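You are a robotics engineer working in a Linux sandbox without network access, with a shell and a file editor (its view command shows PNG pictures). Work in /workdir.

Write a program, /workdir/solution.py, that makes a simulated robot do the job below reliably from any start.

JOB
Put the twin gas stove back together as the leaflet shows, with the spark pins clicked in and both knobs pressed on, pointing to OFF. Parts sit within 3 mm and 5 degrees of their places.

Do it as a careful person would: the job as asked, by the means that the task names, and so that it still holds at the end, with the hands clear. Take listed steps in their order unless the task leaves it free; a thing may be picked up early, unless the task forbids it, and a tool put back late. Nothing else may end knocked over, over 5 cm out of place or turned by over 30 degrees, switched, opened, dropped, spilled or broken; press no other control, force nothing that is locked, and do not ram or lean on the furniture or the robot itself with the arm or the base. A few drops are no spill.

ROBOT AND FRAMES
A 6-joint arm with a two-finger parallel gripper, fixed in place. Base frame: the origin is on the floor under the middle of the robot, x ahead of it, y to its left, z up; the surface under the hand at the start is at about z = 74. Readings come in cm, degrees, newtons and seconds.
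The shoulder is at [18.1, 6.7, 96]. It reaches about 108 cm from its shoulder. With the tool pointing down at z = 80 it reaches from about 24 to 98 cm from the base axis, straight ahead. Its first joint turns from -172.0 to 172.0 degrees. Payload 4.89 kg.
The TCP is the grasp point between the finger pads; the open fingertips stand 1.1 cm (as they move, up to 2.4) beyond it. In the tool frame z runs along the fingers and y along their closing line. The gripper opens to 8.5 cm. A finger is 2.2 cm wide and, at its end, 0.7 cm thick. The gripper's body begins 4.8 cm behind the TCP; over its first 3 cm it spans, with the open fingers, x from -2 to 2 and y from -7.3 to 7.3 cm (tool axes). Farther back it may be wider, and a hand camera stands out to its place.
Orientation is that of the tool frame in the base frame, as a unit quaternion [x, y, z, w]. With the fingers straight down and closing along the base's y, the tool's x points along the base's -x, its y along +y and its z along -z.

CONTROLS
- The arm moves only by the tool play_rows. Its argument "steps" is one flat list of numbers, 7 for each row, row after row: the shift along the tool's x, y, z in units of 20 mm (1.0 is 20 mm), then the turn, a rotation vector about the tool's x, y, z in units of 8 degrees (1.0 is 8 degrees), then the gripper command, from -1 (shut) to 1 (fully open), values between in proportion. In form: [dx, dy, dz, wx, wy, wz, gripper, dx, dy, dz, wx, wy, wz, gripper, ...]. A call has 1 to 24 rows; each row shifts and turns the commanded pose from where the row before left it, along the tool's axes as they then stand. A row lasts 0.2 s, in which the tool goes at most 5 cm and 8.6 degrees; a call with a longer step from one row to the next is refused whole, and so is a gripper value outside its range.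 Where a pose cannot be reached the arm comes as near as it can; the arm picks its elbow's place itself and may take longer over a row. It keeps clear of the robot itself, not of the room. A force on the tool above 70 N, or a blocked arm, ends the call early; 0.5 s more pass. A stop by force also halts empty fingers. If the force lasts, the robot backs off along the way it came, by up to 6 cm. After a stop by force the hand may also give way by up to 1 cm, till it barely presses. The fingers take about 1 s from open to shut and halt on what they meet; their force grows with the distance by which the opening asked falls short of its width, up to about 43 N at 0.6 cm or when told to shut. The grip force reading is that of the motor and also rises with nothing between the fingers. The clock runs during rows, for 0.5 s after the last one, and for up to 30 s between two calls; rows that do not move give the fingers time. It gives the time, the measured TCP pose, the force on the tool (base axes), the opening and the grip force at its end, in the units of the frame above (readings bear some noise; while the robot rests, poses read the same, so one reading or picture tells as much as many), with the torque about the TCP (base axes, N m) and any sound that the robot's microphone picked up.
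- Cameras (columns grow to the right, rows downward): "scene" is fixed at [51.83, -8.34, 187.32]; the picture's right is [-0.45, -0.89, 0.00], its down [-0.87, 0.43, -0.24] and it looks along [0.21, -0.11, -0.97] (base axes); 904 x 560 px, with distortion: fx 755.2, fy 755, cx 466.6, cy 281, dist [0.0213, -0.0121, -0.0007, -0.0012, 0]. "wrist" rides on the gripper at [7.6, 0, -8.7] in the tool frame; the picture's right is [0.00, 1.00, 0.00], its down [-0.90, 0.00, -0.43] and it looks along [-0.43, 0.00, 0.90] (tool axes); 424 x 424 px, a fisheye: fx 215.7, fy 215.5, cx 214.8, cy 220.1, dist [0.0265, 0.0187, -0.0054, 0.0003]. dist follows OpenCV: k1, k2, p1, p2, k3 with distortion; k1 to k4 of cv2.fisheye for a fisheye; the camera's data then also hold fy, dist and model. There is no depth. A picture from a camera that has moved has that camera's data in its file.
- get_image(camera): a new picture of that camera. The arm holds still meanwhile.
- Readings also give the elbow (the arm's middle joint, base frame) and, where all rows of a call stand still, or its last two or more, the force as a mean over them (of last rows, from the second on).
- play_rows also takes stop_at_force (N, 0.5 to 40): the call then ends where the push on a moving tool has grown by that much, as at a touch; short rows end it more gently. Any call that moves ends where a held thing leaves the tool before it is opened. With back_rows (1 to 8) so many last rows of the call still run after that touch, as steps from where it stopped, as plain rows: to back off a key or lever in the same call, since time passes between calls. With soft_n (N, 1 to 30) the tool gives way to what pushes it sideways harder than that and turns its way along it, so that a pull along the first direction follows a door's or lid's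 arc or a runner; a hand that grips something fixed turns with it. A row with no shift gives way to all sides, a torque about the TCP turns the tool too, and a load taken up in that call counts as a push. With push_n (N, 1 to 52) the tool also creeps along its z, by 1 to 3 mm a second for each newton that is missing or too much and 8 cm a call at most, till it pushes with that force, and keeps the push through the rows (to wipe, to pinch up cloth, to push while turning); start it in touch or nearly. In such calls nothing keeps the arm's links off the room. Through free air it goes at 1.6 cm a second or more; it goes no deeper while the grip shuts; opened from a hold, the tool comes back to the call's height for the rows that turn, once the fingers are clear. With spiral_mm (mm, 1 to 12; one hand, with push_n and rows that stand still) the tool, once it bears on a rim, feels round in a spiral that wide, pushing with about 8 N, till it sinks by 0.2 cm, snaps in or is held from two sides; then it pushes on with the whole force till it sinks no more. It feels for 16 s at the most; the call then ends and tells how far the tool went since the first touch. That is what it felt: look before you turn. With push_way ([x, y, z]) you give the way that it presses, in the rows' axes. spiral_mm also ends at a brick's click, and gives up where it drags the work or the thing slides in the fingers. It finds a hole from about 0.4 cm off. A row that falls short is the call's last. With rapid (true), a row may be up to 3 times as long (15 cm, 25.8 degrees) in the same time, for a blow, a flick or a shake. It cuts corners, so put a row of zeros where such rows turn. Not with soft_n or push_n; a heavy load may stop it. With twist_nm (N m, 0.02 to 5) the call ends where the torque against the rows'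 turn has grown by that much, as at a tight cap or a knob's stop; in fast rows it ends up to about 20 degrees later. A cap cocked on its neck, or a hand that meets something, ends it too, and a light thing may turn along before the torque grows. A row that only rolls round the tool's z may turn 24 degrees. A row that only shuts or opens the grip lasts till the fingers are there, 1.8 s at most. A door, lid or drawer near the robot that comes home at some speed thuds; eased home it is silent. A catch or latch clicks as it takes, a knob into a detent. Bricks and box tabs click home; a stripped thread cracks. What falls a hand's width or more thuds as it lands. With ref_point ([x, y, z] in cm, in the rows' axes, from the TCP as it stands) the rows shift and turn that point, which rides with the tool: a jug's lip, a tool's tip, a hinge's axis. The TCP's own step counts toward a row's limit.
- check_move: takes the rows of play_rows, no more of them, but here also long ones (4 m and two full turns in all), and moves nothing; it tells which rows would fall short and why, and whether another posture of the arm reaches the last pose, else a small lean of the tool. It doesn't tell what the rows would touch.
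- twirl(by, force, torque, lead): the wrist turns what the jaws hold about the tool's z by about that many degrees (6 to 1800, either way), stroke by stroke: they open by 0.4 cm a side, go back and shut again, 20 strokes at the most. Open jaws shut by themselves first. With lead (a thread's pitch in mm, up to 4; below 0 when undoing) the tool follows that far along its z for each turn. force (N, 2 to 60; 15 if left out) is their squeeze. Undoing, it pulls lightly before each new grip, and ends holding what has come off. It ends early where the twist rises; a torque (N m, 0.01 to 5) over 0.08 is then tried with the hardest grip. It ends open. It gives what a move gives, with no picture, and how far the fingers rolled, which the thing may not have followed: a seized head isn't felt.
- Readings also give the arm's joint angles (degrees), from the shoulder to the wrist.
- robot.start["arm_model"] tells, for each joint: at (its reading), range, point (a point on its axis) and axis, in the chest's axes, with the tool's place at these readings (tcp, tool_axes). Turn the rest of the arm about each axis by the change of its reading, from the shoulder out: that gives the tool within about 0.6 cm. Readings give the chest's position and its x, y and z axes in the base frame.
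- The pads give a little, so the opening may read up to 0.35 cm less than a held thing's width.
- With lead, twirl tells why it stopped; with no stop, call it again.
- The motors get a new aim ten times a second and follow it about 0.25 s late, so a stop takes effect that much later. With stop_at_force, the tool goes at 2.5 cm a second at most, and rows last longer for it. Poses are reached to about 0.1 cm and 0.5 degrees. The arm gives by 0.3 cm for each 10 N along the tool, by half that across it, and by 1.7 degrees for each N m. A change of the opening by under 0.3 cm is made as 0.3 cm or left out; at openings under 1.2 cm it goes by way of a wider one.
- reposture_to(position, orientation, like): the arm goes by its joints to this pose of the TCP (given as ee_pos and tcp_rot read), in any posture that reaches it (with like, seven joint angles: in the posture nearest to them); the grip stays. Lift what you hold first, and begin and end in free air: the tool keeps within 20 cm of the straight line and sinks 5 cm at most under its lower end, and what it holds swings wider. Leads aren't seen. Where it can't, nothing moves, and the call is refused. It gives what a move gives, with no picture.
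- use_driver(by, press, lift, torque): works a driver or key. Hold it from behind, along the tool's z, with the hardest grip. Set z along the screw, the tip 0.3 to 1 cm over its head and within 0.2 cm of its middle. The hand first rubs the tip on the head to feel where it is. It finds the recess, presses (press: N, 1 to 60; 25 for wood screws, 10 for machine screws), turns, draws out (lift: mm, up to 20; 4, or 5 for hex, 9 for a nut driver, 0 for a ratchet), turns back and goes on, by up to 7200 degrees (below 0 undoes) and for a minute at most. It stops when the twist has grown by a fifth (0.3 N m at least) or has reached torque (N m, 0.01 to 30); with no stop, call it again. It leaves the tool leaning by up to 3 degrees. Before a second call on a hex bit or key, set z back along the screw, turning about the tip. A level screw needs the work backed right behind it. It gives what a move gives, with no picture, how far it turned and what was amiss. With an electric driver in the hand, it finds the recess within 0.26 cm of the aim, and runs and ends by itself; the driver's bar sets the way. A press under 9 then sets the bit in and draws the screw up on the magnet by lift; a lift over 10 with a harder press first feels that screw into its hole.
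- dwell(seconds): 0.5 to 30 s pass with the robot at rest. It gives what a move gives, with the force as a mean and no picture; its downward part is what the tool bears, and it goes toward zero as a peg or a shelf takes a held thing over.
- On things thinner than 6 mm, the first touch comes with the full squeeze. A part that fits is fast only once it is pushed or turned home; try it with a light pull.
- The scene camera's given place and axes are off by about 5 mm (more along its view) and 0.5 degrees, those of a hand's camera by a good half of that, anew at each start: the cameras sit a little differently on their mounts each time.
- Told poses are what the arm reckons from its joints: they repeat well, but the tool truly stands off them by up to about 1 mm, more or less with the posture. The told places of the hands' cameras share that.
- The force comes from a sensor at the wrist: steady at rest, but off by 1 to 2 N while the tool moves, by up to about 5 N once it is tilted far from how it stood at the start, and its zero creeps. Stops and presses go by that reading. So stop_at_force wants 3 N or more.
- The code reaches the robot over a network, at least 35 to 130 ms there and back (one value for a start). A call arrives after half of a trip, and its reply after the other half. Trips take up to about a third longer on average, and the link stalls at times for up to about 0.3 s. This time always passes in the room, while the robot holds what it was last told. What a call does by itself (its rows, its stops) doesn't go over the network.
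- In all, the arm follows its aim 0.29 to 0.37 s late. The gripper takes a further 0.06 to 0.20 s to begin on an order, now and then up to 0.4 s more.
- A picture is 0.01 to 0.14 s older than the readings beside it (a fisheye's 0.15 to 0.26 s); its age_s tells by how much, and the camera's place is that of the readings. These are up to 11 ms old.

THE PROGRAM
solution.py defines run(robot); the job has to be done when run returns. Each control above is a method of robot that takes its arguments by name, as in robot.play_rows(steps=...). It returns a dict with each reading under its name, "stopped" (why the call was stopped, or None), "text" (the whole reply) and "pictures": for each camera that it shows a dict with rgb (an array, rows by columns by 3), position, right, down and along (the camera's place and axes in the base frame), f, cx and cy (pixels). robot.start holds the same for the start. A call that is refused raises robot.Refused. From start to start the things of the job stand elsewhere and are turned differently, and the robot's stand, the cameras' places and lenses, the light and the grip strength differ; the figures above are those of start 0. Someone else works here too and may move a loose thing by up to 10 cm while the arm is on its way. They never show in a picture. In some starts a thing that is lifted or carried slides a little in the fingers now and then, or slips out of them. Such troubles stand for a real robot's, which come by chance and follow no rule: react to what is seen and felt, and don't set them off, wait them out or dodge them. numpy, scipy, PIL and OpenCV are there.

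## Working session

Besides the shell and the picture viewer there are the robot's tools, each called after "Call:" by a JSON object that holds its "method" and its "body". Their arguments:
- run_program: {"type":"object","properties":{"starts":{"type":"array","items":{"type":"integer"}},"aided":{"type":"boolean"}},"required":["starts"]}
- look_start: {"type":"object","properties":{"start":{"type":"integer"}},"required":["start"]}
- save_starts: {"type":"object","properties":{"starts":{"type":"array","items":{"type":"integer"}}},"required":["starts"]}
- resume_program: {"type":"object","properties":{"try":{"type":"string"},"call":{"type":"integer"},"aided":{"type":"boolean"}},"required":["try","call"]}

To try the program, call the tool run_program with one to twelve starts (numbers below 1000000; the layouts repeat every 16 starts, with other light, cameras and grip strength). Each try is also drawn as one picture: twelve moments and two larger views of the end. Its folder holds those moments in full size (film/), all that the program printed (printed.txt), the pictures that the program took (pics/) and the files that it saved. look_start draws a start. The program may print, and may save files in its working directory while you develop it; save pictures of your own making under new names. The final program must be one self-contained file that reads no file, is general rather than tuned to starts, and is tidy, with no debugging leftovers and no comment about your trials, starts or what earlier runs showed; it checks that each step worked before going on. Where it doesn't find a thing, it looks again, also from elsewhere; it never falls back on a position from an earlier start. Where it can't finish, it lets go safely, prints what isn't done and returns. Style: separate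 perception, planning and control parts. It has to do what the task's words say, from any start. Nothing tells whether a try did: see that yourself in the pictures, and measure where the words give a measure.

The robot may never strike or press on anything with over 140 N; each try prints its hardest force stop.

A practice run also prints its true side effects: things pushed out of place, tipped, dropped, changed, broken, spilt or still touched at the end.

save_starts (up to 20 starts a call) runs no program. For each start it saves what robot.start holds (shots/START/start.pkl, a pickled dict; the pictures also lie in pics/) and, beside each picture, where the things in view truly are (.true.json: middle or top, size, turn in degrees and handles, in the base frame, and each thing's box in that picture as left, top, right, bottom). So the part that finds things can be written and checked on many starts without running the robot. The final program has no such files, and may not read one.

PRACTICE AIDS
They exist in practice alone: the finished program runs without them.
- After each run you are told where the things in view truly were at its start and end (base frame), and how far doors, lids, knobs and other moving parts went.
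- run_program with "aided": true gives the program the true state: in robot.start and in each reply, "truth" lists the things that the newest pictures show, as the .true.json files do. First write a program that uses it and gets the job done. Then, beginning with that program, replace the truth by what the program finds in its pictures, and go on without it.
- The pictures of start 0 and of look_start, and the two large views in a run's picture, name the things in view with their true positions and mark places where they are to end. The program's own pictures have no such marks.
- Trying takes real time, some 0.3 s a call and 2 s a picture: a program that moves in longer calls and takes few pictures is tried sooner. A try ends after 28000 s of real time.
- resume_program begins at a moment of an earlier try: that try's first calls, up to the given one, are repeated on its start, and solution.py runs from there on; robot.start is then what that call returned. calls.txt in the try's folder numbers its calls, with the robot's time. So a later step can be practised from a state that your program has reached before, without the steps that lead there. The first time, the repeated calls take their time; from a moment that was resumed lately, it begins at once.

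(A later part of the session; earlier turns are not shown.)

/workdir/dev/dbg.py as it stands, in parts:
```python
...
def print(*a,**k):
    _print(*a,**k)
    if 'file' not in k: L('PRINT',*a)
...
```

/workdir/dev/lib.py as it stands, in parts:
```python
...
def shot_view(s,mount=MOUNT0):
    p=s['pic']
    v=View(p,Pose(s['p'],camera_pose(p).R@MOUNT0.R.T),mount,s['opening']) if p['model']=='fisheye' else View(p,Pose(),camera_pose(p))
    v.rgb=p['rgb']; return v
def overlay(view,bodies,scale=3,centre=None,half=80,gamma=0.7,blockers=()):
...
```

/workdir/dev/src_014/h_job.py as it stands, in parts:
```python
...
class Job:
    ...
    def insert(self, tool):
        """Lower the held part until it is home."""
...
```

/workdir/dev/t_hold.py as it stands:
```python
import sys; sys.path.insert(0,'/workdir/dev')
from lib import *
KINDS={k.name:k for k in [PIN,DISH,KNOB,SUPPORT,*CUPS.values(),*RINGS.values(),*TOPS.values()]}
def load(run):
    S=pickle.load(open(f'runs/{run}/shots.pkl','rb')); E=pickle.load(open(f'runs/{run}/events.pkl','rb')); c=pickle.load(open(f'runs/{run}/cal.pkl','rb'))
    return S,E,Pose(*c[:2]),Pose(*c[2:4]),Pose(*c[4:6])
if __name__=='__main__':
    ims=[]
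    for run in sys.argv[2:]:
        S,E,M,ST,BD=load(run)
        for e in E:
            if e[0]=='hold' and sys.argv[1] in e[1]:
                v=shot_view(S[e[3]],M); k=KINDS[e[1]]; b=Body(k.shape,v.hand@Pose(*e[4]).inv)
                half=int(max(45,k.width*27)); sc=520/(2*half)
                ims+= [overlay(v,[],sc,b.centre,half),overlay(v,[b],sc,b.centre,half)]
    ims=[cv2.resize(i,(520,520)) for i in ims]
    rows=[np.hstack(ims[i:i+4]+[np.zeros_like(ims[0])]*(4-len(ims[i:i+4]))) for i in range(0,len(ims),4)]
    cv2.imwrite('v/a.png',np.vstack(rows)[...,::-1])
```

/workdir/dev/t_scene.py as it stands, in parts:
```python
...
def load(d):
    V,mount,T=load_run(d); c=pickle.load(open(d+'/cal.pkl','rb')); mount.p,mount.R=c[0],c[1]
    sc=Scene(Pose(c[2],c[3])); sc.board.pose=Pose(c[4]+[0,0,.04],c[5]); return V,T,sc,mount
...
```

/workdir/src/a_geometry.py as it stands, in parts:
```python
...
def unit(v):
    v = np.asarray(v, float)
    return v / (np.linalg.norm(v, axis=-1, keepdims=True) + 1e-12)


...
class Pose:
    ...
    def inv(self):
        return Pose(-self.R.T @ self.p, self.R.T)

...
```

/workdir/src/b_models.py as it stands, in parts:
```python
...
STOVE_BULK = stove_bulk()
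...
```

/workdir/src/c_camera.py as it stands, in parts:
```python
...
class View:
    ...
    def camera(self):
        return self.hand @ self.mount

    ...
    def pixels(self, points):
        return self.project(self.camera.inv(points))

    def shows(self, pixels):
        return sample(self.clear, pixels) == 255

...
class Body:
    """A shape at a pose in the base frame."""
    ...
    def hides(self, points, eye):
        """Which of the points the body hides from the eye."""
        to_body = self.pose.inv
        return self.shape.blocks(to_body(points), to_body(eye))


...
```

Call:
{"method": "run_program", "body": {"starts": [45,48,49,50], "aided": true}}

```text
start 45: the program ran to its end; ended at 1042 s after 407 calls; force stops 0; side effects: none; picture: runs/018_start45/film.png
truly, at the start (base frame, cm): drip dish middle [84.4, 18.7, 75.7], turned -57.0 degrees; large burner cup middle [78.1, 1.8, 76.5], turned -135.0 degrees; large flame ring middle [70.4, 8.1, 75.9], turned -59.0 degrees; large burner top middle [67.5, -0.4, 75.9], turned -135.0 degrees; pan support middle [98.1, -1.2, 78.2], turned 11.0 degrees; drip dish middle [29.8, -39.7, 75.7], turned 30.0 degrees; small burner cup middle [44.5, -34.0, 76.5], turned -135.0 degrees; small flame ring middle [42.4, -25.2, 75.9], turned 54.0 degrees; small burner top middle [50.5, -7.4, 75.6], turned 148.0 degrees; pan support middle [45.4, -48.9, 78.2], turned -135.0 degrees; spark pin middle [57.8, -9.4, 77.0], turned -135.0 degrees; stove knob middle [54.1, -3.1, 75.8], turned -54.0 degrees; spark pin middle [54.7, -12.5, 77.0], turned -135.0 degrees; stove knob middle [45.8, -13.2, 76.2], turned 163.0 degrees
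truly, at the end (base frame, cm): drip dish middle [84.4, 18.7, 75.7], turned -57.0 degrees; large burner cup middle [78.1, 1.7, 76.5], turned -135.0 degrees; large flame ring middle [70.4, 8.1, 75.9], turned -59.0 degrees; large burner top middle [67.5, -0.4, 75.9], turned -135.0 degrees; pan support middle [98.1, -1.2, 78.2], turned 10.0 degrees; drip dish middle [29.8, -39.7, 75.7], turned 30.0 degrees; small burner cup middle [44.5, -34.0, 76.5], turned -135.0 degrees; small flame ring middle [42.4, -25.2, 75.9], turned 54.0 degrees; small burner top middle [50.5, -7.3, 75.6], turned 148.0 degrees; pan support middle [45.4, -48.9, 78.2], turned -135.0 degrees; spark pin middle [60.2, -10.5, 77.0], turned -140.0 degrees; stove knob middle [59.8, -19.9, 82.3], turned -135.0 degrees; spark pin middle [79.7, -19.6, 83.3], turned -135.0 degrees; stove knob middle [65.2, -14.6, 82.3], turned -135.0 degrees; twin stove middle [67.9, -23.4, 78.7], turned -135.0 degrees; gas stove board middle [64.0, -18.8, 75.2], turned -135.0 degrees
spark pin on the left: the arm was stopped on its way (dev drop)
spark pin on the right: no loose spark pin was found
spark pin on the right: the spark pin is not where it was
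spark pin on the right: the fingers met something on their way to the spark pin
spark pin on the right: the spark pin is not where it was
spark pin on the right: the fingers met something on their way to the spark pin
SKIP gave up on the spark pin on the right
stove knob on the left: the arm was stopped on its way (dev drop)
stove knob on the right: the arm was stopped on its way (dev drop)
The stove is back together.
calls 407 pics 159 cpu 208

start 48: the program ran to its end; ended at 586 s after 234 calls; force stops 0; side effects: none; picture: runs/018_start48/film.png
truly, at the start (base frame, cm): drip dish middle [101.5, 9.9, 75.7], turned -141.0 degrees; large burner cup middle [92.3, -5.3, 76.5], turned -135.0 degrees; large flame ring middle [87.2, 4.0, 75.9], turned 149.0 degrees; large burner top middle [80.4, -2.9, 75.9], turned -54.0 degrees; pan support middle [113.2, -9.0, 78.2], turned 97.0 degrees; drip dish middle [44.5, -46.9, 75.7], turned -37.0 degrees; small burner cup middle [58.7, -41.0, 76.5], turned -135.0 degrees; small flame ring middle [51.0, -30.2, 75.9], turned 71.0 degrees; small burner top middle [66.3, -13.9, 75.9], turned 46.0 degrees; pan support middle [59.5, -56.0, 78.2], turned -135.0 degrees; spark pin middle [71.9, -16.5, 77.0], turned -135.0 degrees; stove knob middle [72.6, -9.0, 76.2], turned 100.0 degrees; spark pin middle [68.8, -19.6, 77.0], turned -135.0 degrees; stove knob middle [65.2, -22.5, 76.2], turned 42.0 degrees
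truly, at the end (base frame, cm): drip dish middle [101.5, 9.9, 75.7], turned -141.0 degrees; large burner cup middle [92.3, -5.3, 76.5], turned -135.0 degrees; large flame ring middle [87.2, 4.0, 75.9], turned 149.0 degrees; large burner top middle [80.4, -2.9, 75.9], turned -54.0 degrees; pan support middle [113.2, -9.0, 78.2], turned 97.0 degrees; drip dish middle [44.5, -46.9, 75.7], turned -37.0 degrees; small burner cup middle [58.7, -41.0, 76.5], turned -135.0 degrees; small flame ring middle [51.0, -30.2, 75.9], turned 71.0 degrees; small burner top middle [66.3, -13.9, 75.9], turned 46.0 degrees; pan support middle [59.5, -56.0, 78.2], turned -135.0 degrees; spark pin middle [93.8, -26.7, 83.3], turned -146.0 degrees; stove knob middle [74.0, -27.0, 82.3], turned -135.0 degrees; spark pin middle [68.2, -25.3, 75.5], turned 164.0 degrees; stove knob middle [79.3, -21.7, 82.3], turned -135.0 degrees; twin stove middle [82.0, -30.4, 78.7], turned -135.0 degrees; gas stove board middle [78.1, -25.8, 75.2], turned -135.0 degrees
spark pin on the left: the arm was stopped on its way (dev drop)
spark pin on the right: the arm was stopped on its way (dev drop)
spark pin on the right: no grasp was found for the spark pin
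spark pin on the right: no grasp was found for the spark pin
spark pin on the right: no grasp was found for the spark pin
spark pin on the right: no grasp was found for the spark pin
SKIP gave up on the spark pin on the right
stove knob on the left: the arm was stopped on its way (dev drop)
stove knob on the right: the arm was stopped on its way (dev drop)
stove knob on the right: the stove knob is not between the fingers
The stove is back together.
calls 234 pics 79 cpu 101

start 49: the program ran to its end; ended at 816 s after 330 calls; force stops 0; side effects: none; picture: runs/018_start49/film.png
truly, at the start (base frame, cm): drip dish middle [86.6, 3.2, 75.7], turned -135.0 degrees; large burner cup middle [81.7, -8.8, 76.5], turned -135.0 degrees; large flame ring middle [75.3, -3.9, 75.9], turned -135.0 degrees; large burner top middle [68.3, -8.9, 75.9], turned 78.0 degrees; pan support middle [105.7, -12.7, 78.0], turned -138.0 degrees; drip dish middle [35.0, -48.4, 75.7], turned -135.0 degrees; small burner cup middle [48.1, -44.5, 76.5], turned -135.0 degrees; small flame ring middle [50.7, -26.4, 75.9], turned -45.0 degrees; small burner top middle [46.1, -34.1, 75.9], turned -69.0 degrees; pan support middle [48.9, -59.5, 78.2], turned -135.0 degrees; spark pin middle [61.3, -20.0, 77.0], turned -135.0 degrees; stove knob middle [61.7, -13.9, 76.2], turned 117.0 degrees; spark pin middle [58.2, -23.1, 77.0], turned -135.0 degrees; stove knob middle [56.9, -19.2, 76.2], turned -49.0 degrees; gas stove board middle [67.5, -29.3, 75.2], turned -135.0 degrees; twin stove middle [71.4, -33.9, 78.7], turned -135.0 degrees
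truly, at the end (base frame, cm): drip dish middle [86.6, 3.2, 75.7], turned -135.0 degrees; large burner cup middle [81.7, -8.8, 76.5], turned -135.0 degrees; large flame ring middle [75.3, -3.9, 75.9], turned -135.0 degrees; large burner top middle [68.3, -8.9, 75.9], turned 78.0 degrees; pan support middle [105.7, -12.7, 78.0], turned -138.0 degrees; drip dish middle [35.0, -48.4, 75.7], turned -135.0 degrees; small burner cup middle [48.1, -44.5, 76.5], turned -135.0 degrees; small flame ring middle [50.7, -26.4, 75.9], turned -45.0 degrees; small burner top middle [46.1, -34.1, 75.9], turned -69.0 degrees; pan support middle [48.9, -59.5, 78.2], turned -135.0 degrees; spark pin middle [83.2, -30.2, 83.3], turned -150.0 degrees; stove knob middle [63.4, -30.5, 82.3], turned -135.0 degrees; spark pin middle [64.0, -36.3, 81.3], turned -164.0 degrees; stove knob middle [68.7, -25.2, 82.3], turned -135.0 degrees; twin stove middle [71.4, -33.9, 78.7], turned -135.0 degrees; gas stove board middle [67.5, -29.3, 75.2], turned -135.0 degrees
spark pin on the left: the arm was stopped on its way (dev drop)
spark pin on the right: the arm was stopped on its way (dev drop)
spark pin on the right: no grasp was found for the spark pin
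spark pin on the right: the spark pin is not where it was
spark pin on the right: no grasp was found for the spark pin
spark pin on the right: no grasp was found for the spark pin
SKIP gave up on the spark pin on the right
stove knob on the left: the arm was stopped on its way (dev drop)
stove knob on the right: the arm was stopped on its way (dev drop)
The stove is back together.
calls 330 pics 126 cpu 154

start 50: the program ran to its end; ended at 943 s after 351 calls; force stops 0; side effects: none; picture: runs/018_start50/film.png
truly, at the start (base frame, cm): drip dish middle [94.6, 13.2, 75.7], turned 168.0 degrees; large burner cup middle [88.7, -1.8, 76.5], turned -135.0 degrees; large flame ring middle [82.4, 3.2, 75.9], turned -135.0 degrees; large burner top middle [73.9, -0.2, 75.9], turned 59.0 degrees; pan support middle [110.9, 0.9, 78.2], turned -45.0 degrees; drip dish middle [40.0, -39.2, 75.7], turned -158.0 degrees; small burner cup middle [55.2, -37.5, 76.5], turned -135.0 degrees; small flame ring middle [47.4, -26.0, 75.9], turned 26.0 degrees; small burner top middle [55.3, -18.1, 75.9], turned -12.0 degrees; pan support middle [52.2, -55.4, 78.2], turned 30.0 degrees; spark pin middle [68.4, -12.9, 77.0], turned -135.0 degrees; stove knob middle [58.3, -25.3, 76.2], turned 99.0 degrees; spark pin middle [65.3, -16.1, 77.0], turned -135.0 degrees; stove knob middle [66.3, -8.2, 76.2], turned -26.0 degrees
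truly, at the end (base frame, cm): drip dish middle [94.6, 13.2, 75.7], turned 168.0 degrees; large burner cup middle [88.7, -1.8, 76.5], turned -135.0 degrees; large flame ring middle [82.4, 3.2, 75.9], turned -135.0 degrees; large burner top middle [73.9, -0.2, 75.9], turned 59.0 degrees; pan support middle [110.9, 0.9, 78.2], turned -45.0 degrees; drip dish middle [40.0, -39.2, 75.7], turned -158.0 degrees; small burner cup middle [55.2, -37.5, 76.5], turned -135.0 degrees; small flame ring middle [47.4, -26.0, 75.9], turned 26.0 degrees; small burner top middle [55.3, -18.1, 75.9], turned -12.0 degrees; pan support middle [52.2, -55.4, 78.2], turned 30.0 degrees; spark pin middle [90.3, -23.1, 83.3], turned -135.0 degrees; stove knob middle [75.8, -18.1, 82.3], turned -135.0 degrees; spark pin middle [75.4, -37.9, 83.3], turned -128.0 degrees; stove knob middle [72.9, -12.1, 76.9], turned -97.0 degrees; twin stove middle [78.5, -26.9, 78.7], turned -135.0 degrees; gas stove board middle [74.6, -22.3, 75.2], turned -135.0 degrees
spark pin on the left: the arm was stopped on its way (dev drop)
spark pin on the right: the arm was stopped on its way (dev drop)
spark pin on the right: no grasp was found for the spark pin
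stove knob on the left: the arm was stopped on its way (dev drop)
stove knob on the right: no loose stove knob was found
stove knob on the right: no loose stove knob was found
stove knob on the right: no loose stove knob was found
stove knob on the right: no loose stove knob was found
stove knob on the right: no loose stove knob was found
SKIP gave up on the stove knob on the right
The stove is back together.
calls 351 pics 133 cpu 225
```

```bash
cd /workdir; cat > dev/lg.sh <<'E'
#!/bin/bash
# concise log: top sightings only
awk '/ sight /{c++; if(c<='${2:-2}')print; next} /rows|set_opening|cross_grasp|search None|in hand|fit_stove/{next} {c=0; print}' $1/log.txt | sed 's/spark //g; s/stove knob/knob/g; s/burner //g; s/  */ /g' | cut -c1-${3:-170} | uniq -f3
E
chmod +x dev/lg.sh; for s in 45 48; do echo == $s; dev/lg.sh runs/018_start$s | sed -n 4,200p | grep -v "review.* d 1" | head -60; done
```

```text
== 45
[ 33 67s] plan ==== pin at [ -2.2 -11.03 1.88] ptilt 0 lean 0 depth 0.72 open 3.0 tooltilt 0 roll -25 w 0.8 goal tilt 0 tool 0 (0.7s)
[ 39 102s] review pin 0.59 d 2 moved [ 0.17 -0. 0. ] truth-est [ 0.02 -0.08 -0.12] tilt 0 yaw -135.0
[ 43 110s] DEV DROP pin row 3 at [ 73.35 -16.69 89.38]
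[ 43 110s] PRINT pin on the left: the arm was stopped on its way (dev drop)
[ 44 112s] IN HAND CHANGED [14.79 0.94 17.1 ] tilt 0 exp 0 dyaw 16 w 0.0
[ 52 130s] sight pin 0.64 [ 2.21 -10.95 1.89] tilt 0 truth-est [-0.08 -0.08 -0.14] tilt 0 yaw -135.0
[ 52 130s] sight pin 0.52 [-1.55 -9.3 1.1 ] tilt 80 truth-est [-1.56 0.66 0.65] tilt 0 yaw -140.0
[ 52 130s] search 0 of 1 (3.9s)
[ 52 130s] plan ==== pin at [ 2.21 -11.09 1.88] ptilt 0 lean 0 depth 0.72 open 3.0 tooltilt 0 roll 0 w 0.8 goal tilt 0 tool 0 (0.6s)
[ 58 146s] review pin 0.63 d 2 moved [-0. 0.02 0. ] truth-est [-0.08 0.04 -0.13] tilt 0 yaw -135.0
[ 62 156s] touch [-0.01 0. 0.88] 
[ 99 233s] sight pin 0.50 [ 2.71 -9.85 0.35] tilt 90 truth-est [-5.89 1.29 1.4 ] tilt 0 yaw -140.0
[ 99 233s] sight pin 0.49 [-0.32 -9.85 0.36] tilt 90 truth-est [-2.86 1.29 1.39] tilt 0 yaw -140.0
[ 99 233s] search 0 of 1 (14.4s)
[107 266s] sight pin 0.47 [ -4.37 -18.31 1.85] tilt 90 truth-est [ 1.2 9.74 -0.1 ] tilt 0 yaw -140.0
[107 266s] search 0 of 1 (4.7s)
[115 288s] sight pin 0.54 [ 5.17 -3.9 0.33] tilt 90 truth-est [-8.36 -4.66 1.42] tilt 0 yaw -140.0
[115 288s] sight pin 0.54 [ 6.35 -3.9 0.34] tilt 90 truth-est [-9.54 -4.66 1.42] tilt 0 yaw -140.0
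[115 288s] search 0 of 1 (4.3s)
[123 310s] search 0 of 1 (3.3s)
[123 310s] PRINT pin on the right: no loose pin was found
[132 333s] sight pin 0.56 [-29.77 8.63 0.3 ] tilt 89 truth-est [19.18 2.98 7.75] tilt 1 yaw -135.0
[132 333s] sight pin 0.55 [-30.08 8. 0.31] tilt 90 truth-est [19.5 3.61 7.74] tilt 1 yaw -135.0
[132 333s] search 1 of 1 (4.3s)
[132 333s] plan NONE (1.0s)
[132 333s] plan ==== pin at [-29.77 8.63 0.3 ] ptilt 89 lean 85 depth 0.22 open 3.0 tooltilt 4 roll -121 w 0.8 goal tilt 89 tool 4 (0.5s)
[134 345s] review pin 0.38 d 9 moved [ 0.01 0.02 -0. ] truth-est [19.2 2.99 7.75] tilt 1 yaw -135.0
[134 345s] PRINT pin on the right: the pin is not where it was
[144 368s] search 0 of 1 (3.9s)
[170 423s] sight pin 0.57 [-29.1 11.7 0.33] tilt 89 truth-est [18.51 -0.09 7.72] tilt 1 yaw -135.0
[170 423s] sight pin 0.56 [-29.14 11.02 0.34] tilt 90 truth-est [18.56 0.59 7.71] tilt 1 yaw -135.0
[170 423s] search 1 of 1 (15.4s)
[170 423s] plan NONE (0.5s)
[170 423s] plan ==== pin at [-29.1 11.7 0.33] ptilt 89 lean 85 depth 0.22 open 3.0 tooltilt 4 roll -145 w 0.8 goal tilt 89 tool 4 (0.4s)
[173 449s] review pin 0.40 d 9 moved [0.01 0.07 0. ] truth-est [18.57 -0.04 7.72] tilt 1 yaw -135.0
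[176 453s] PRINT pin on the right: the fingers met something on their way to the pin
[186 478s] sight pin 0.46 [-32.5 5.41 0.35] tilt 90 truth-est [21.92 6.2 7.7 ] tilt 1 yaw -135.0
[186 478s] sight pin 0.46 [-33.11 5.05 0.35] tilt 90 truth-est [22.53 6.56 7.7 ] tilt 1 yaw -135.0
[186 478s] search 0 of 1 (5.0s)
[212 534s] sight pin 0.61 [-32.73 5.3 0.34] tilt 90 truth-est [22.16 6.31 7.71] tilt 1 yaw -135.0
[212 534s] sight pin 0.60 [-32.15 5.68 0.34] tilt 90 truth-est [21.58 5.93 7.71] tilt 1 yaw -135.0
[212 534s] search 1 of 1 (16.3s)
[212 534s] plan NONE (1.0s)
[212 534s] plan ==== pin at [-32.73 5.3 0.34] ptilt 90 lean 65 depth 0.22 open 3.0 tooltilt 25 roll 102 w 0.8 goal tilt 0 tool 65 (0.5s)
[214 557s] PRINT pin on the right: the pin is not where it was
[223 574s] search 0 of 1 (4.0s)
[249 629s] sight pin 0.58 [-33.02 5.08 0.34] tilt 90 truth-est [22.44 6.53 7.71] tilt 1 yaw -135.0
[249 629s] sight pin 0.58 [-32.41 5.45 0.34] tilt 90 truth-est [21.83 6.16 7.71] tilt 1 yaw -135.0
[249 629s] search 1 of 1 (16.5s)
[249 629s] plan NONE (1.0s)
[249 629s] plan ==== pin at [-33.02 5.08 0.34] ptilt 90 lean 65 depth 0.22 open 3.0 tooltilt 25 roll 104 w 0.8 goal tilt 0 tool 65 (0.4s)
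[251 653s] review pin 0.44 d 9 moved [-0.24 0.09 0. ] truth-est [22.34 6.76 7.71] tilt 1 yaw -135.0
[254 659s] PRINT pin on the right: the fingers met something on their way to the pin
[263 677s] search 0 of 1 (3.4s)
[263 677s] PRINT SKIP gave up on the pin on the right
[263 677s] plan ==== knob at [ -4.1 -18.12 0.5 ] ptilt 23 lean 0 depth 0.75 open 3.5 tooltilt 23 roll -54 w 1.25 goal tilt 0 tool 0 (0.2s)
[269 692s] review knob 0.53 d 2 moved [ 0.02 0.05 -0. ] truth-est [ 0.09 -0.07 0.05] tilt 26 yaw -54.0
[272 697s] DEV DROP knob row 2 at [51.9 -0.44 84.15]
[272 697s] PRINT knob on the left: the arm was stopped on its way (dev drop)
[281 719s] sight knob 0.52 [ -4.34 -19.12 -0.16] tilt 3 truth-est [-0.09 -0.06 0.01] tilt 0 yaw -36.0
== 48
[ 33 66s] plan ==== pin at [ -2.2 -11. 1.88] ptilt 0 lean 7 depth 0.72 open 3.0 tooltilt 7 roll -26 w 0.8 goal tilt 0 tool 7 (1.2s)
[ 39 99s] review pin 0.66 d 2 moved [0.02 0. 0. ] truth-est [-0.01 0.09 -0.04] tilt 0 yaw -135.0
[ 42 104s] DEV DROP pin row 3 at [ 71.53 -16.53 86.26]
[ 42 104s] PRINT pin on the left: the arm was stopped on its way (dev drop)
[ 51 125s] sight pin 0.72 [ -2.21 -11.02 1.88] tilt 0 truth-est [ 0.04 0.09 -0.04] tilt 0 yaw -118.0
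[ 51 125s] sight pin 0.68 [ 2.21 -10.98 1.89] tilt 0 truth-est [ 0.01 0.05 -0.05] tilt 0 yaw -135.0
[ 51 125s] search 2 of 2 (3.1s)
[ 51 125s] plan ==== pin at [ -2.21 -11.02 1.88] ptilt 0 lean 7 depth 0.72 open 3.0 tooltilt 7 roll -26 w 0.8 goal tilt 0 tool 7 (1.1s)
[ 57 140s] review pin 0.56 d 2 moved [ 0.01 -0. 0. ] truth-est [ 0. 0.12 -0.04] tilt 0 yaw -118.0
[ 61 151s] touch [-0.03 0.03 0.9 ] 
[ 72 176s] plan ==== pin at [ 2.21 -11.02 1.89] ptilt 0 lean 0 depth 0.72 open 3.0 tooltilt 0 roll -29 w 0.8 goal tilt 0 tool 0 (0.7s)
[ 78 188s] review pin 0.66 d 2 moved [ 0.06 -0.01 0. ] truth-est [ 0.02 0.08 -0.05] tilt 0 yaw -135.0
[ 82 196s] DEV DROP pin row 3 at [ 75.95 -35.21 89.36]
[ 82 196s] PRINT pin on the right: the arm was stopped on its way (dev drop)
[ 83 198s] IN HAND CHANGED [-11.39 15.99 10.79] tilt 0 exp 0 dyaw 18 w 0.0
[ 91 216s] sight pin 0.71 [ 6.64 -7.39 0.39] tilt 90 truth-est [ 0.04 0.07 -0.05] tilt 90 yaw 164.0
[ 91 216s] sight pin 0.70 [ 6.02 -7.73 0.39] tilt 90 truth-est [ 0.66 0.41 -0.05] tilt 90 yaw 164.0
[ 91 216s] search 1 of 1 (4.9s)
[ 91 216s] plan NONE (1.4s)
[ 91 216s] plan NONE (1.1s)
[ 91 216s] PRINT pin on the right: no grasp was found for the pin
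[100 246s] sight pin 0.71 [ 6.02 -7.67 0.39] tilt 90 truth-est [ 0.66 0.35 -0.05] tilt 90 yaw 164.0
[100 246s] sight pin 0.69 [ 6.63 -7.34 0.39] tilt 90 truth-est [ 0.04 0.02 -0.05] tilt 90 yaw 164.0
[100 246s] search 1 of 1 (3.8s)
[100 246s] plan NONE (1.2s)
[100 246s] plan NONE (1.3s)
[100 246s] PRINT pin on the right: no grasp was found for the pin
[109 274s] sight pin 0.71 [ 6.02 -7.7 0.39] tilt 90 truth-est [ 0.65 0.38 -0.05] tilt 90 yaw 164.0
[109 274s] sight pin 0.70 [ 6.63 -7.36 0.39] tilt 90 truth-est [ 0.04 0.04 -0.05] tilt 90 yaw 164.0
[109 274s] search 1 of 1 (4.8s)
[109 274s] plan NONE (1.2s)
[109 274s] plan NONE (1.3s)
[109 274s] PRINT pin on the right: no grasp was found for the pin
[118 304s] sight pin 0.72 [ 6.62 -7.35 0.38] tilt 90 truth-est [ 0.05 0.02 -0.05] tilt 90 yaw 164.0
[118 304s] sight pin 0.70 [ 6.01 -7.69 0.39] tilt 90 truth-est [ 0.67 0.37 -0.05] tilt 90 yaw 164.0
[118 304s] search 1 of 1 (4.8s)
[118 304s] plan NONE (1.2s)
[118 304s] PRINT pin on the right: no grasp was found for the pin
[127 334s] sight pin 0.68 [ 6. -7.69 0.39] tilt 90 truth-est [ 0.68 0.37 -0.05] tilt 90 yaw 164.0
[127 334s] sight pin 0.68 [ 6.61 -7.35 0.39] tilt 90 truth-est [ 0.07 0.03 -0.05] tilt 90 yaw 164.0
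[127 334s] search 1 of 1 (3.7s)
[127 334s] PRINT SKIP gave up on the pin on the right
[127 334s] plan ==== knob at [ 6.78 -11.47 1.05] ptilt 0 lean 0 depth 0.75 open 2.5 tooltilt 0 roll 14 w 1.25 goal tilt 0 tool 0 (0.2s)
[133 348s] review knob 0.49 d 2 moved [-0.01 -0.01 -0. ] truth-est [ 0. 0.02 -0.01] tilt 0 yaw 42.0
[137 355s] DEV DROP knob row 0 at [ 66.46 -22.43 86.52]
[137 355s] PRINT knob on the left: the arm was stopped on its way (dev drop)
[138 357s] IN HAND CHANGED [ 0.87 -0.69 15.25] tilt 0 exp 0 dyaw -16 w 0.0
[146 375s] sight knob 0.71 [ 6.75 -11.42 1.02] tilt 0 truth-est [-0. 0.07 0.01] tilt 0 yaw 42.0
[146 375s] search 1 of 1 (5.7s)
[146 375s] plan ==== knob at [ 6.75 -11.42 1.02] ptilt 0 lean 0 depth 0.75 open 2.5 tooltilt 0 roll 14 w 1.25 goal tilt 0 tool 0 (0.2s)
[152 392s] review knob 0.55 d 2 moved [ 0.04 -0.01 0. ] truth-est [0.04 0.03 0.01] tilt 0 yaw 42.0
[157 408s] touch [ 0.03 -0.03 0.1 ] 
[165 422s] seated knob 2 0.70 off [-0.01 0. -0.01] tilt 0.0 yaw 0.3 | vs seat truth-est [0.07 0.02 0.01] tilt 0 yaw -135.0
[165 422s] plan ==== knob at [ -7.96 -15.79 1.05] ptilt 0 lean 0 depth 0.75 open 3.5 tooltilt 0 roll 152 w 1.25 goal tilt 0 tool 0 (0.2s)
[172 439s] review knob 0.53 d 2 moved [ 0.02 -0.01 -0. ] truth-est [ 0.04 -0.03 -0.01] tilt 0 yaw 100.0
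[175 444s] DEV DROP knob row 3 at [72.58 -8.99 85.24]
[175 444s] PRINT knob on the right: the arm was stopped on its way (dev drop)
[184 464s] sight knob 0.72 [ -7.87 -15.64 1.02] tilt 0 truth-est [0.05 0.05 0.02] tilt 0 yaw 104.0
[184 464s] search 1 of 1 (6.4s)
[184 464s] plan ==== knob at [ -7.87 -15.64 1.02] ptilt 0 lean 0 depth 0.75 open 3.5 tooltilt 0 roll 147 w 1.25 goal tilt 0 tool 0 (0.2s)
```

```bash
cd /workdir; dev/lg.sh runs/018_start45 | tail -22 | head -12;  for s in 49 50; do echo == $s; dev/lg.sh runs/018_start$s 1 | sed -n 4,200p | grep -v "review.* d [12]\|plan NONE\|dev drop\|touch" | head -48; done
```

```text
[281 719s] sight knob 0.52 [ -4.34 -19.12 -0.16] tilt 3 truth-est [-0.09 -0.06 0.01] tilt 0 yaw -36.0
[281 719s] sight knob 0.52 [ -4.34 -19.11 -0.16] tilt 3 truth-est [-0.09 -0.07 0.01] tilt 0 yaw -36.0
[281 719s] search 0 of 1 (5.6s)
[281 719s] plan ==== knob at [ 8.93 -16.76 0.99] ptilt 0 lean 0 depth 0.75 open 3.5 tooltilt 0 roll 71 w 1.25 goal tilt 0 tool 0 (0.1s)
[287 737s] review knob 0.44 d 2 moved [ 0.02 0.01 -0. ] truth-est [ 0.05 -0.08 -0.04] tilt 0 yaw 163.0
[291 749s] touch [0. 0.04 0.17] 
[299 764s] seated knob 2 0.65 off [-0.03 0.01 -0.02] tilt 0.1 yaw 0.0 | vs seat truth-est [-0.05 -0.07 -0.05] tilt 0 yaw -135.0
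[327 818s] sight knob 0.57 [ -4.38 -19.1 -0.1 ] tilt 0 truth-est [-0.05 -0.08 -0.05] tilt 0 yaw -36.0
[327 818s] search 1 of 1 (25.6s)
[327 818s] plan ==== knob at [ -4.38 -19.1 -0.1 ] ptilt 0 lean 0 depth 0.34 open 3.5 tooltilt 0 roll -72 w 1.25 goal tilt 0 tool 0 (0.2s)
[334 857s] review knob 0.46 d 2 moved [ 0. 0.04 -0. ] truth-est [-0.04 -0.1 -0.05] tilt 0 yaw -36.0
[337 863s] DEV DROP knob row 5 at [53.64 -2.29 84.6 ]
== 49
[ 42 103s] DEV DROP pin row 3 at [ 61.17 -19.97 86.33]
[ 51 123s] sight pin 0.74 [ -2.18 -11. 1.89] tilt 0 truth-est [-0.04 0.06 -0.02] tilt 0 yaw -135.0
[ 51 123s] search 2 of 2 (3.6s)
[ 51 123s] plan ==== pin at [ -2.18 -11. 1.89] ptilt 0 lean 0 depth 0.72 open 3.0 tooltilt 0 roll -18 w 0.8 goal tilt 0 tool 0 (0.7s)
[ 72 173s] plan ==== pin at [ 2.21 -10.96 1.89] ptilt 0 lean 0 depth 0.72 open 3.0 tooltilt 0 roll 8 w 0.8 goal tilt 0 tool 0 (0.6s)
[ 82 193s] DEV DROP pin row 5 at [ 68.39 -44.94 90.2 ]
[ 83 195s] IN HAND CHANGED [ 9.31 2.12 13.47] tilt 88 exp 0 dyaw -22 w 0.0
[ 91 213s] sight pin 0.50 [27.83 4.87 0.36] tilt 89 truth-est [-20.3 -2.22 5.91] tilt 88 yaw -162.0
[ 91 213s] search 0 of 1 (4.6s)
[117 266s] sight pin 0.48 [-32.01 11.04 1.5 ] tilt 90 truth-est [21.5 0.7 6.67] tilt 1 yaw -150.0
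[117 266s] search 0 of 1 (15.9s)
[125 300s] sight pin 0.47 [-31.79 12.24 0.75] tilt 80 truth-est [21.29 -0.49 7.42] tilt 1 yaw -150.0
[125 300s] search 0 of 1 (3.6s)
[133 322s] sight pin 0.62 [26.63 16.77 -0.72] tilt 90 truth-est [-19.11 -14.12 6.99] tilt 88 yaw -162.0
[133 322s] search 1 of 1 (4.8s)
[133 322s] PRINT pin on the right: no grasp was found for the pin
[142 350s] search 0 of 1 (4.6s)
[168 403s] sight pin 0.61 [27.6 11.17 0.36] tilt 90 truth-est [-20.07 -8.52 5.91] tilt 88 yaw -162.0
[168 403s] search 1 of 1 (18.2s)
[168 403s] plan ==== pin at [27.6 11.17 0.36] ptilt 90 lean 65 depth 0.22 open 3.0 tooltilt 25 roll 12 w 0.8 goal tilt 0 tool 65 (0.9s)
[170 427s] review pin 0.23 d 9 moved [-0.11 -0.06 0. ] truth-est [-20.19 -8.48 5.91] tilt 88 yaw -162.0
[170 427s] PRINT pin on the right: the pin is not where it was
[179 446s] sight pin 0.58 [27.14 16.77 -0.72] tilt 90 truth-est [-19.62 -14.12 6.99] tilt 88 yaw -162.0
[179 446s] search 1 of 1 (3.7s)
[179 446s] PRINT pin on the right: no grasp was found for the pin
[188 474s] search 0 of 1 (4.5s)
[214 526s] sight pin 0.53 [-2.14 -9.79 0.53] tilt 91 truth-est [ 9.67 12.42 5.74] tilt 88 yaw -162.0
[214 526s] search 0 of 1 (17.3s)
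[222 561s] sight pin 0.49 [ 0.68 -14.69 2.02] tilt 95 truth-est [ 6.86 17.33 4.25] tilt 88 yaw -162.0
[222 561s] search 0 of 1 (3.2s)
[230 581s] sight pin 0.77 [-35.23 8.4 0.96] tilt 87 truth-est [24.72 3.34 7.2 ] tilt 1 yaw -150.0
[230 581s] search 1 of 1 (5.9s)
[230 581s] PRINT pin on the right: no grasp was found for the pin
[239 607s] sight pin 0.50 [-44.7 19.33 -0.77] tilt 95 truth-est [34.19 -7.59 8.94] tilt 1 yaw -150.0
[239 607s] search 0 of 1 (3.4s)
[239 607s] PRINT SKIP gave up on the pin on the right
[239 607s] plan ==== knob at [ 0.3 -14.62 1.03] ptilt 0 lean 0 depth 0.75 open 2.5 tooltilt 0 roll -77 w 1.25 goal tilt 0 tool 0 (0.2s)
[248 628s] DEV DROP knob row 2 at [ 56.86 -19.21 85.18]
[258 650s] sight knob 0.69 [ -6.8 -15.07 1.01] tilt 0 truth-est [-0.01 0.09 0.05] tilt 0 yaw 117.0
[258 650s] search 2 of 2 (5.9s)
[258 650s] plan ==== knob at [ 0.3 -14.57 1.02] ptilt 0 lean 0 depth 0.75 open 2.5 tooltilt 0 roll -76 w 1.25 goal tilt 0 tool 0 (0.2s)
[276 695s] seated knob 2 0.70 off [-0.02 -0.02 -0.02] tilt 0.1 yaw -0.5 | vs seat truth-est [0.01 0.01 0.03] tilt 0 yaw -135.0
[276 695s] plan ==== knob at [ -6.77 -15.06 1.01] ptilt 0 lean 0 depth 0.75 open 3.5 tooltilt 0 roll 125 w 1.25 goal tilt 0 tool 0 (0.2s)
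[287 718s] DEV DROP knob row 2 at [ 62.05 -18.63 86.91]
[288 720s] IN HAND CHANGED [-2.07 9.08 9.6 ] tilt 0 exp 0 dyaw 78 w 0.0
[296 736s] sight knob 0.73 [ -6.14 -14.29 1.03] tilt 0 truth-est [-0.04 0.09 0.04] tilt 0 yaw 124.0
[296 736s] search 1 of 1 (5.3s)
[296 736s] plan ==== knob at [ -6.14 -14.29 1.03] ptilt 0 lean 0 depth 0.75 open 3.5 tooltilt 0 roll 118 w 1.25 goal tilt 0 tool 0 (0.1s)
== 50
[ 43 107s] DEV DROP pin row 8 at [ 90.3 -23.13 90.13]
[ 44 110s] IN HAND CHANGED [ 1.04 0.24 11.49] tilt 0 exp 0 dyaw -1 w 0.0
[ 52 128s] sight pin 0.68 [ 2.21 -10.91 1.9 ] tilt 0 truth-est [-0.03 -0.01 0.01] tilt 0 yaw -135.0
[ 52 128s] search 1 of 1 (3.5s)
[ 52 128s] plan ==== pin at [-10.22 10.55 8.01] ptilt 0 lean 0 depth 0.72 open 3.0 tooltilt 0 roll 7 w 0.8 goal tilt 0 tool 0 (0.5s)
[ 73 178s] plan ==== pin at [ 2.19 -11.04 1.89] ptilt 0 lean 0 depth 0.72 open 3.0 tooltilt 0 roll 2 w 0.8 goal tilt 0 tool 0 (0.7s)
[ 83 199s] DEV DROP pin row 2 at [ 71.07 -28.58 88.84]
[ 84 201s] IN HAND CHANGED [ 9.36 5.6 16.56] tilt 0 exp 0 dyaw 3 w 0.0
[ 92 219s] sight pin 0.57 [13.96 -9.46 2.06] tilt 92 truth-est [-11. 1.3 -0.15] tilt 0 yaw -138.0
[ 92 219s] search 1 of 1 (3.3s)
[ 92 219s] PRINT pin on the right: no grasp was found for the pin
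[101 245s] sight pin 0.67 [ 2.97 -8.12 1.87] tilt 0 truth-est [-0.01 -0.04 0.04] tilt 0 yaw -138.0
[101 245s] search 1 of 1 (4.1s)
[101 245s] plan ==== pin at [ 2.97 -8.12 1.87] ptilt 0 lean 0 depth 0.72 open 3.0 tooltilt 0 roll 20 w 0.8 goal tilt 0 tool 0 (0.7s)
[122 298s] plan ==== knob at [ -4.13 -15.77 1.05] ptilt 0 lean 0 depth 0.75 open 3.5 tooltilt 0 roll -85 w 1.25 goal tilt 0 tool 0 (0.2s)
[133 320s] DEV DROP knob row 8 at [ 73.06 -15.31 88.02]
[134 323s] IN HAND CHANGED [ 0.94 3.18 16.08] tilt 93 exp 0 dyaw 7 w 0.0
[142 341s] sight knob 0.53 [-5.85 -8.33 1.71] tilt 96 truth-est [-0.18 -0.04 0.1 ] tilt 93 yaw -97.0
[142 341s] search 0 of 1 (5.9s)
[142 341s] plan ==== knob at [13.66 -9.37 1.03] ptilt 0 lean 0 depth 0.75 open 2.5 tooltilt 0 roll 132 w 1.25 goal tilt 0 tool 0 (0.2s)
[161 390s] seated knob 2 0.70 off [0. 0.01 0.01] tilt 0.1 yaw -0.5 | vs seat truth-est [-0.03 -0.01 0.03] tilt 0 yaw -135.0
[187 440s] sight knob 0.47 [-23.58 -12.4 0.91] tilt 180 truth-est [17.56 4.04 0.9 ] tilt 93 yaw -97.0
[187 440s] search 0 of 1 (28.7s)
[187 440s] PRINT knob on the right: no loose knob was found
[196 490s] search 0 of 1 (7.7s)
[222 548s] sight knob 0.47 [-23.56 -12.45 0.86] tilt 180 truth-est [17.54 4.08 0.95] tilt 93 yaw -97.0
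[222 548s] search 0 of 1 (29.3s)
[222 548s] PRINT knob on the right: no loose knob was found
[231 596s] sight knob 0.47 [-5.92 -8.39 1.67] tilt 96 truth-est [-0.1 0.02 0.14] tilt 93 yaw -97.0
[231 596s] search 0 of 1 (6.2s)
[257 652s] search 0 of 1 (26.7s)
[257 652s] PRINT knob on the right: no loose knob was found
[266 698s] search 0 of 1 (5.5s)
[292 754s] search 0 of 1 (26.9s)
[292 754s] PRINT knob on the right: no loose knob was found
[301 801s] search 0 of 1 (6.9s)
[327 859s] sight knob 0.49 [-23.55 -12.44 0.86] tilt 180 truth-est [17.53 4.07 0.95] tilt 93 yaw -97.0
[327 859s] search 0 of 1 (26.6s)
[327 859s] PRINT knob on the right: no loose knob was found
[336 904s] sight knob 0.47 [24.56 -3.02 1.63] tilt 174 truth-est [-28.39 0.93 5.58] tilt 0 yaw -135.0
[336 904s] search 0 of 1 (5.9s)
[336 904s] PRINT SKIP gave up on the knob on the right
[351 943s] PRINT The stove is back together.
[351 943s] PRINT calls 351 pics 133 cpu 225
```

```bash
cd /workdir; cat > dev/t_v.py <<'E'
import sys; sys.path.insert(0,'/workdir/dev')
from t_model import *
rows=[]
for run,name,near in (('018_start49','spark pin',(64.0,-36.3,81.3)),('018_start45','spark pin',(60.2,-10.5,77)),('018_start48','spark pin',(68.2,-25.3,75.5)),('018_start50','stove knob',(72.9,-12.1,76.9)),('018_start45','stove knob',(53.6,-2.2,75.0))):
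    S,E,M,ST,BD=load(run); near=np.array(near); C=[]
    for i,s in enumerate(S):
        T=[t for t in s['truth'] if t['name']==name and np.linalg.norm(t['centre']-near)<.8]
        if T:
            v=shot_view(s,M); q=v.camera.inv(near)
            if v.shows(v.pixels(near[None]))[0] and not Body(STOVE_BULK,ST).hides(near[None],v.camera.p)[0]: C.append((np.linalg.norm(q)/unit(q)[2],i,v))
    C.sort(key=first); print(run,len(C),[(round(c[0]),c[1]) for c in C[:12]]); C=C[:14:2]
    rows.append(np.hstack([overlay(c[2],[],3,near,42,gamma=.8) for c in C]+[np.zeros((252,252,3),np.uint8)]*(7-len(C))))
cv2.imwrite('v/a.png',np.vstack(rows)[...,::-1])
E
rm -f v/a.png; python dev/t_v.py
```

```text
018_start49 43 [(18, 85), (19, 40), (20, 64), (20, 65), (23, 118), (23, 117), (23, 63), (24, 84), (24, 86), (25, 38), (25, 39), (27, 57)]
018_start45 82 [(20, 149), (20, 131), (21, 109), (21, 94), (21, 77), (21, 27), (21, 139), (22, 60), (22, 121), (23, 135), (23, 22), (23, 148)]
018_start48 46 [(17, 53), (17, 47), (22, 52), (22, 46), (23, 51), (24, 36), (24, 40), (24, 30), (24, 44), (24, 32), (24, 45), (24, 33)]
018_start50 61 [(22, 38), (22, 39), (22, 49), (22, 97), (22, 81), (23, 40), (23, 41), (24, 65), (24, 113), (25, 66), (25, 114), (25, 44)]
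018_start45 17 [(14, 131), (20, 130), (22, 115), (23, 113), (23, 112), (23, 110), (24, 111), (27, 114), (30, 121), (34, 122), (39, 116), (41, 117)]
```

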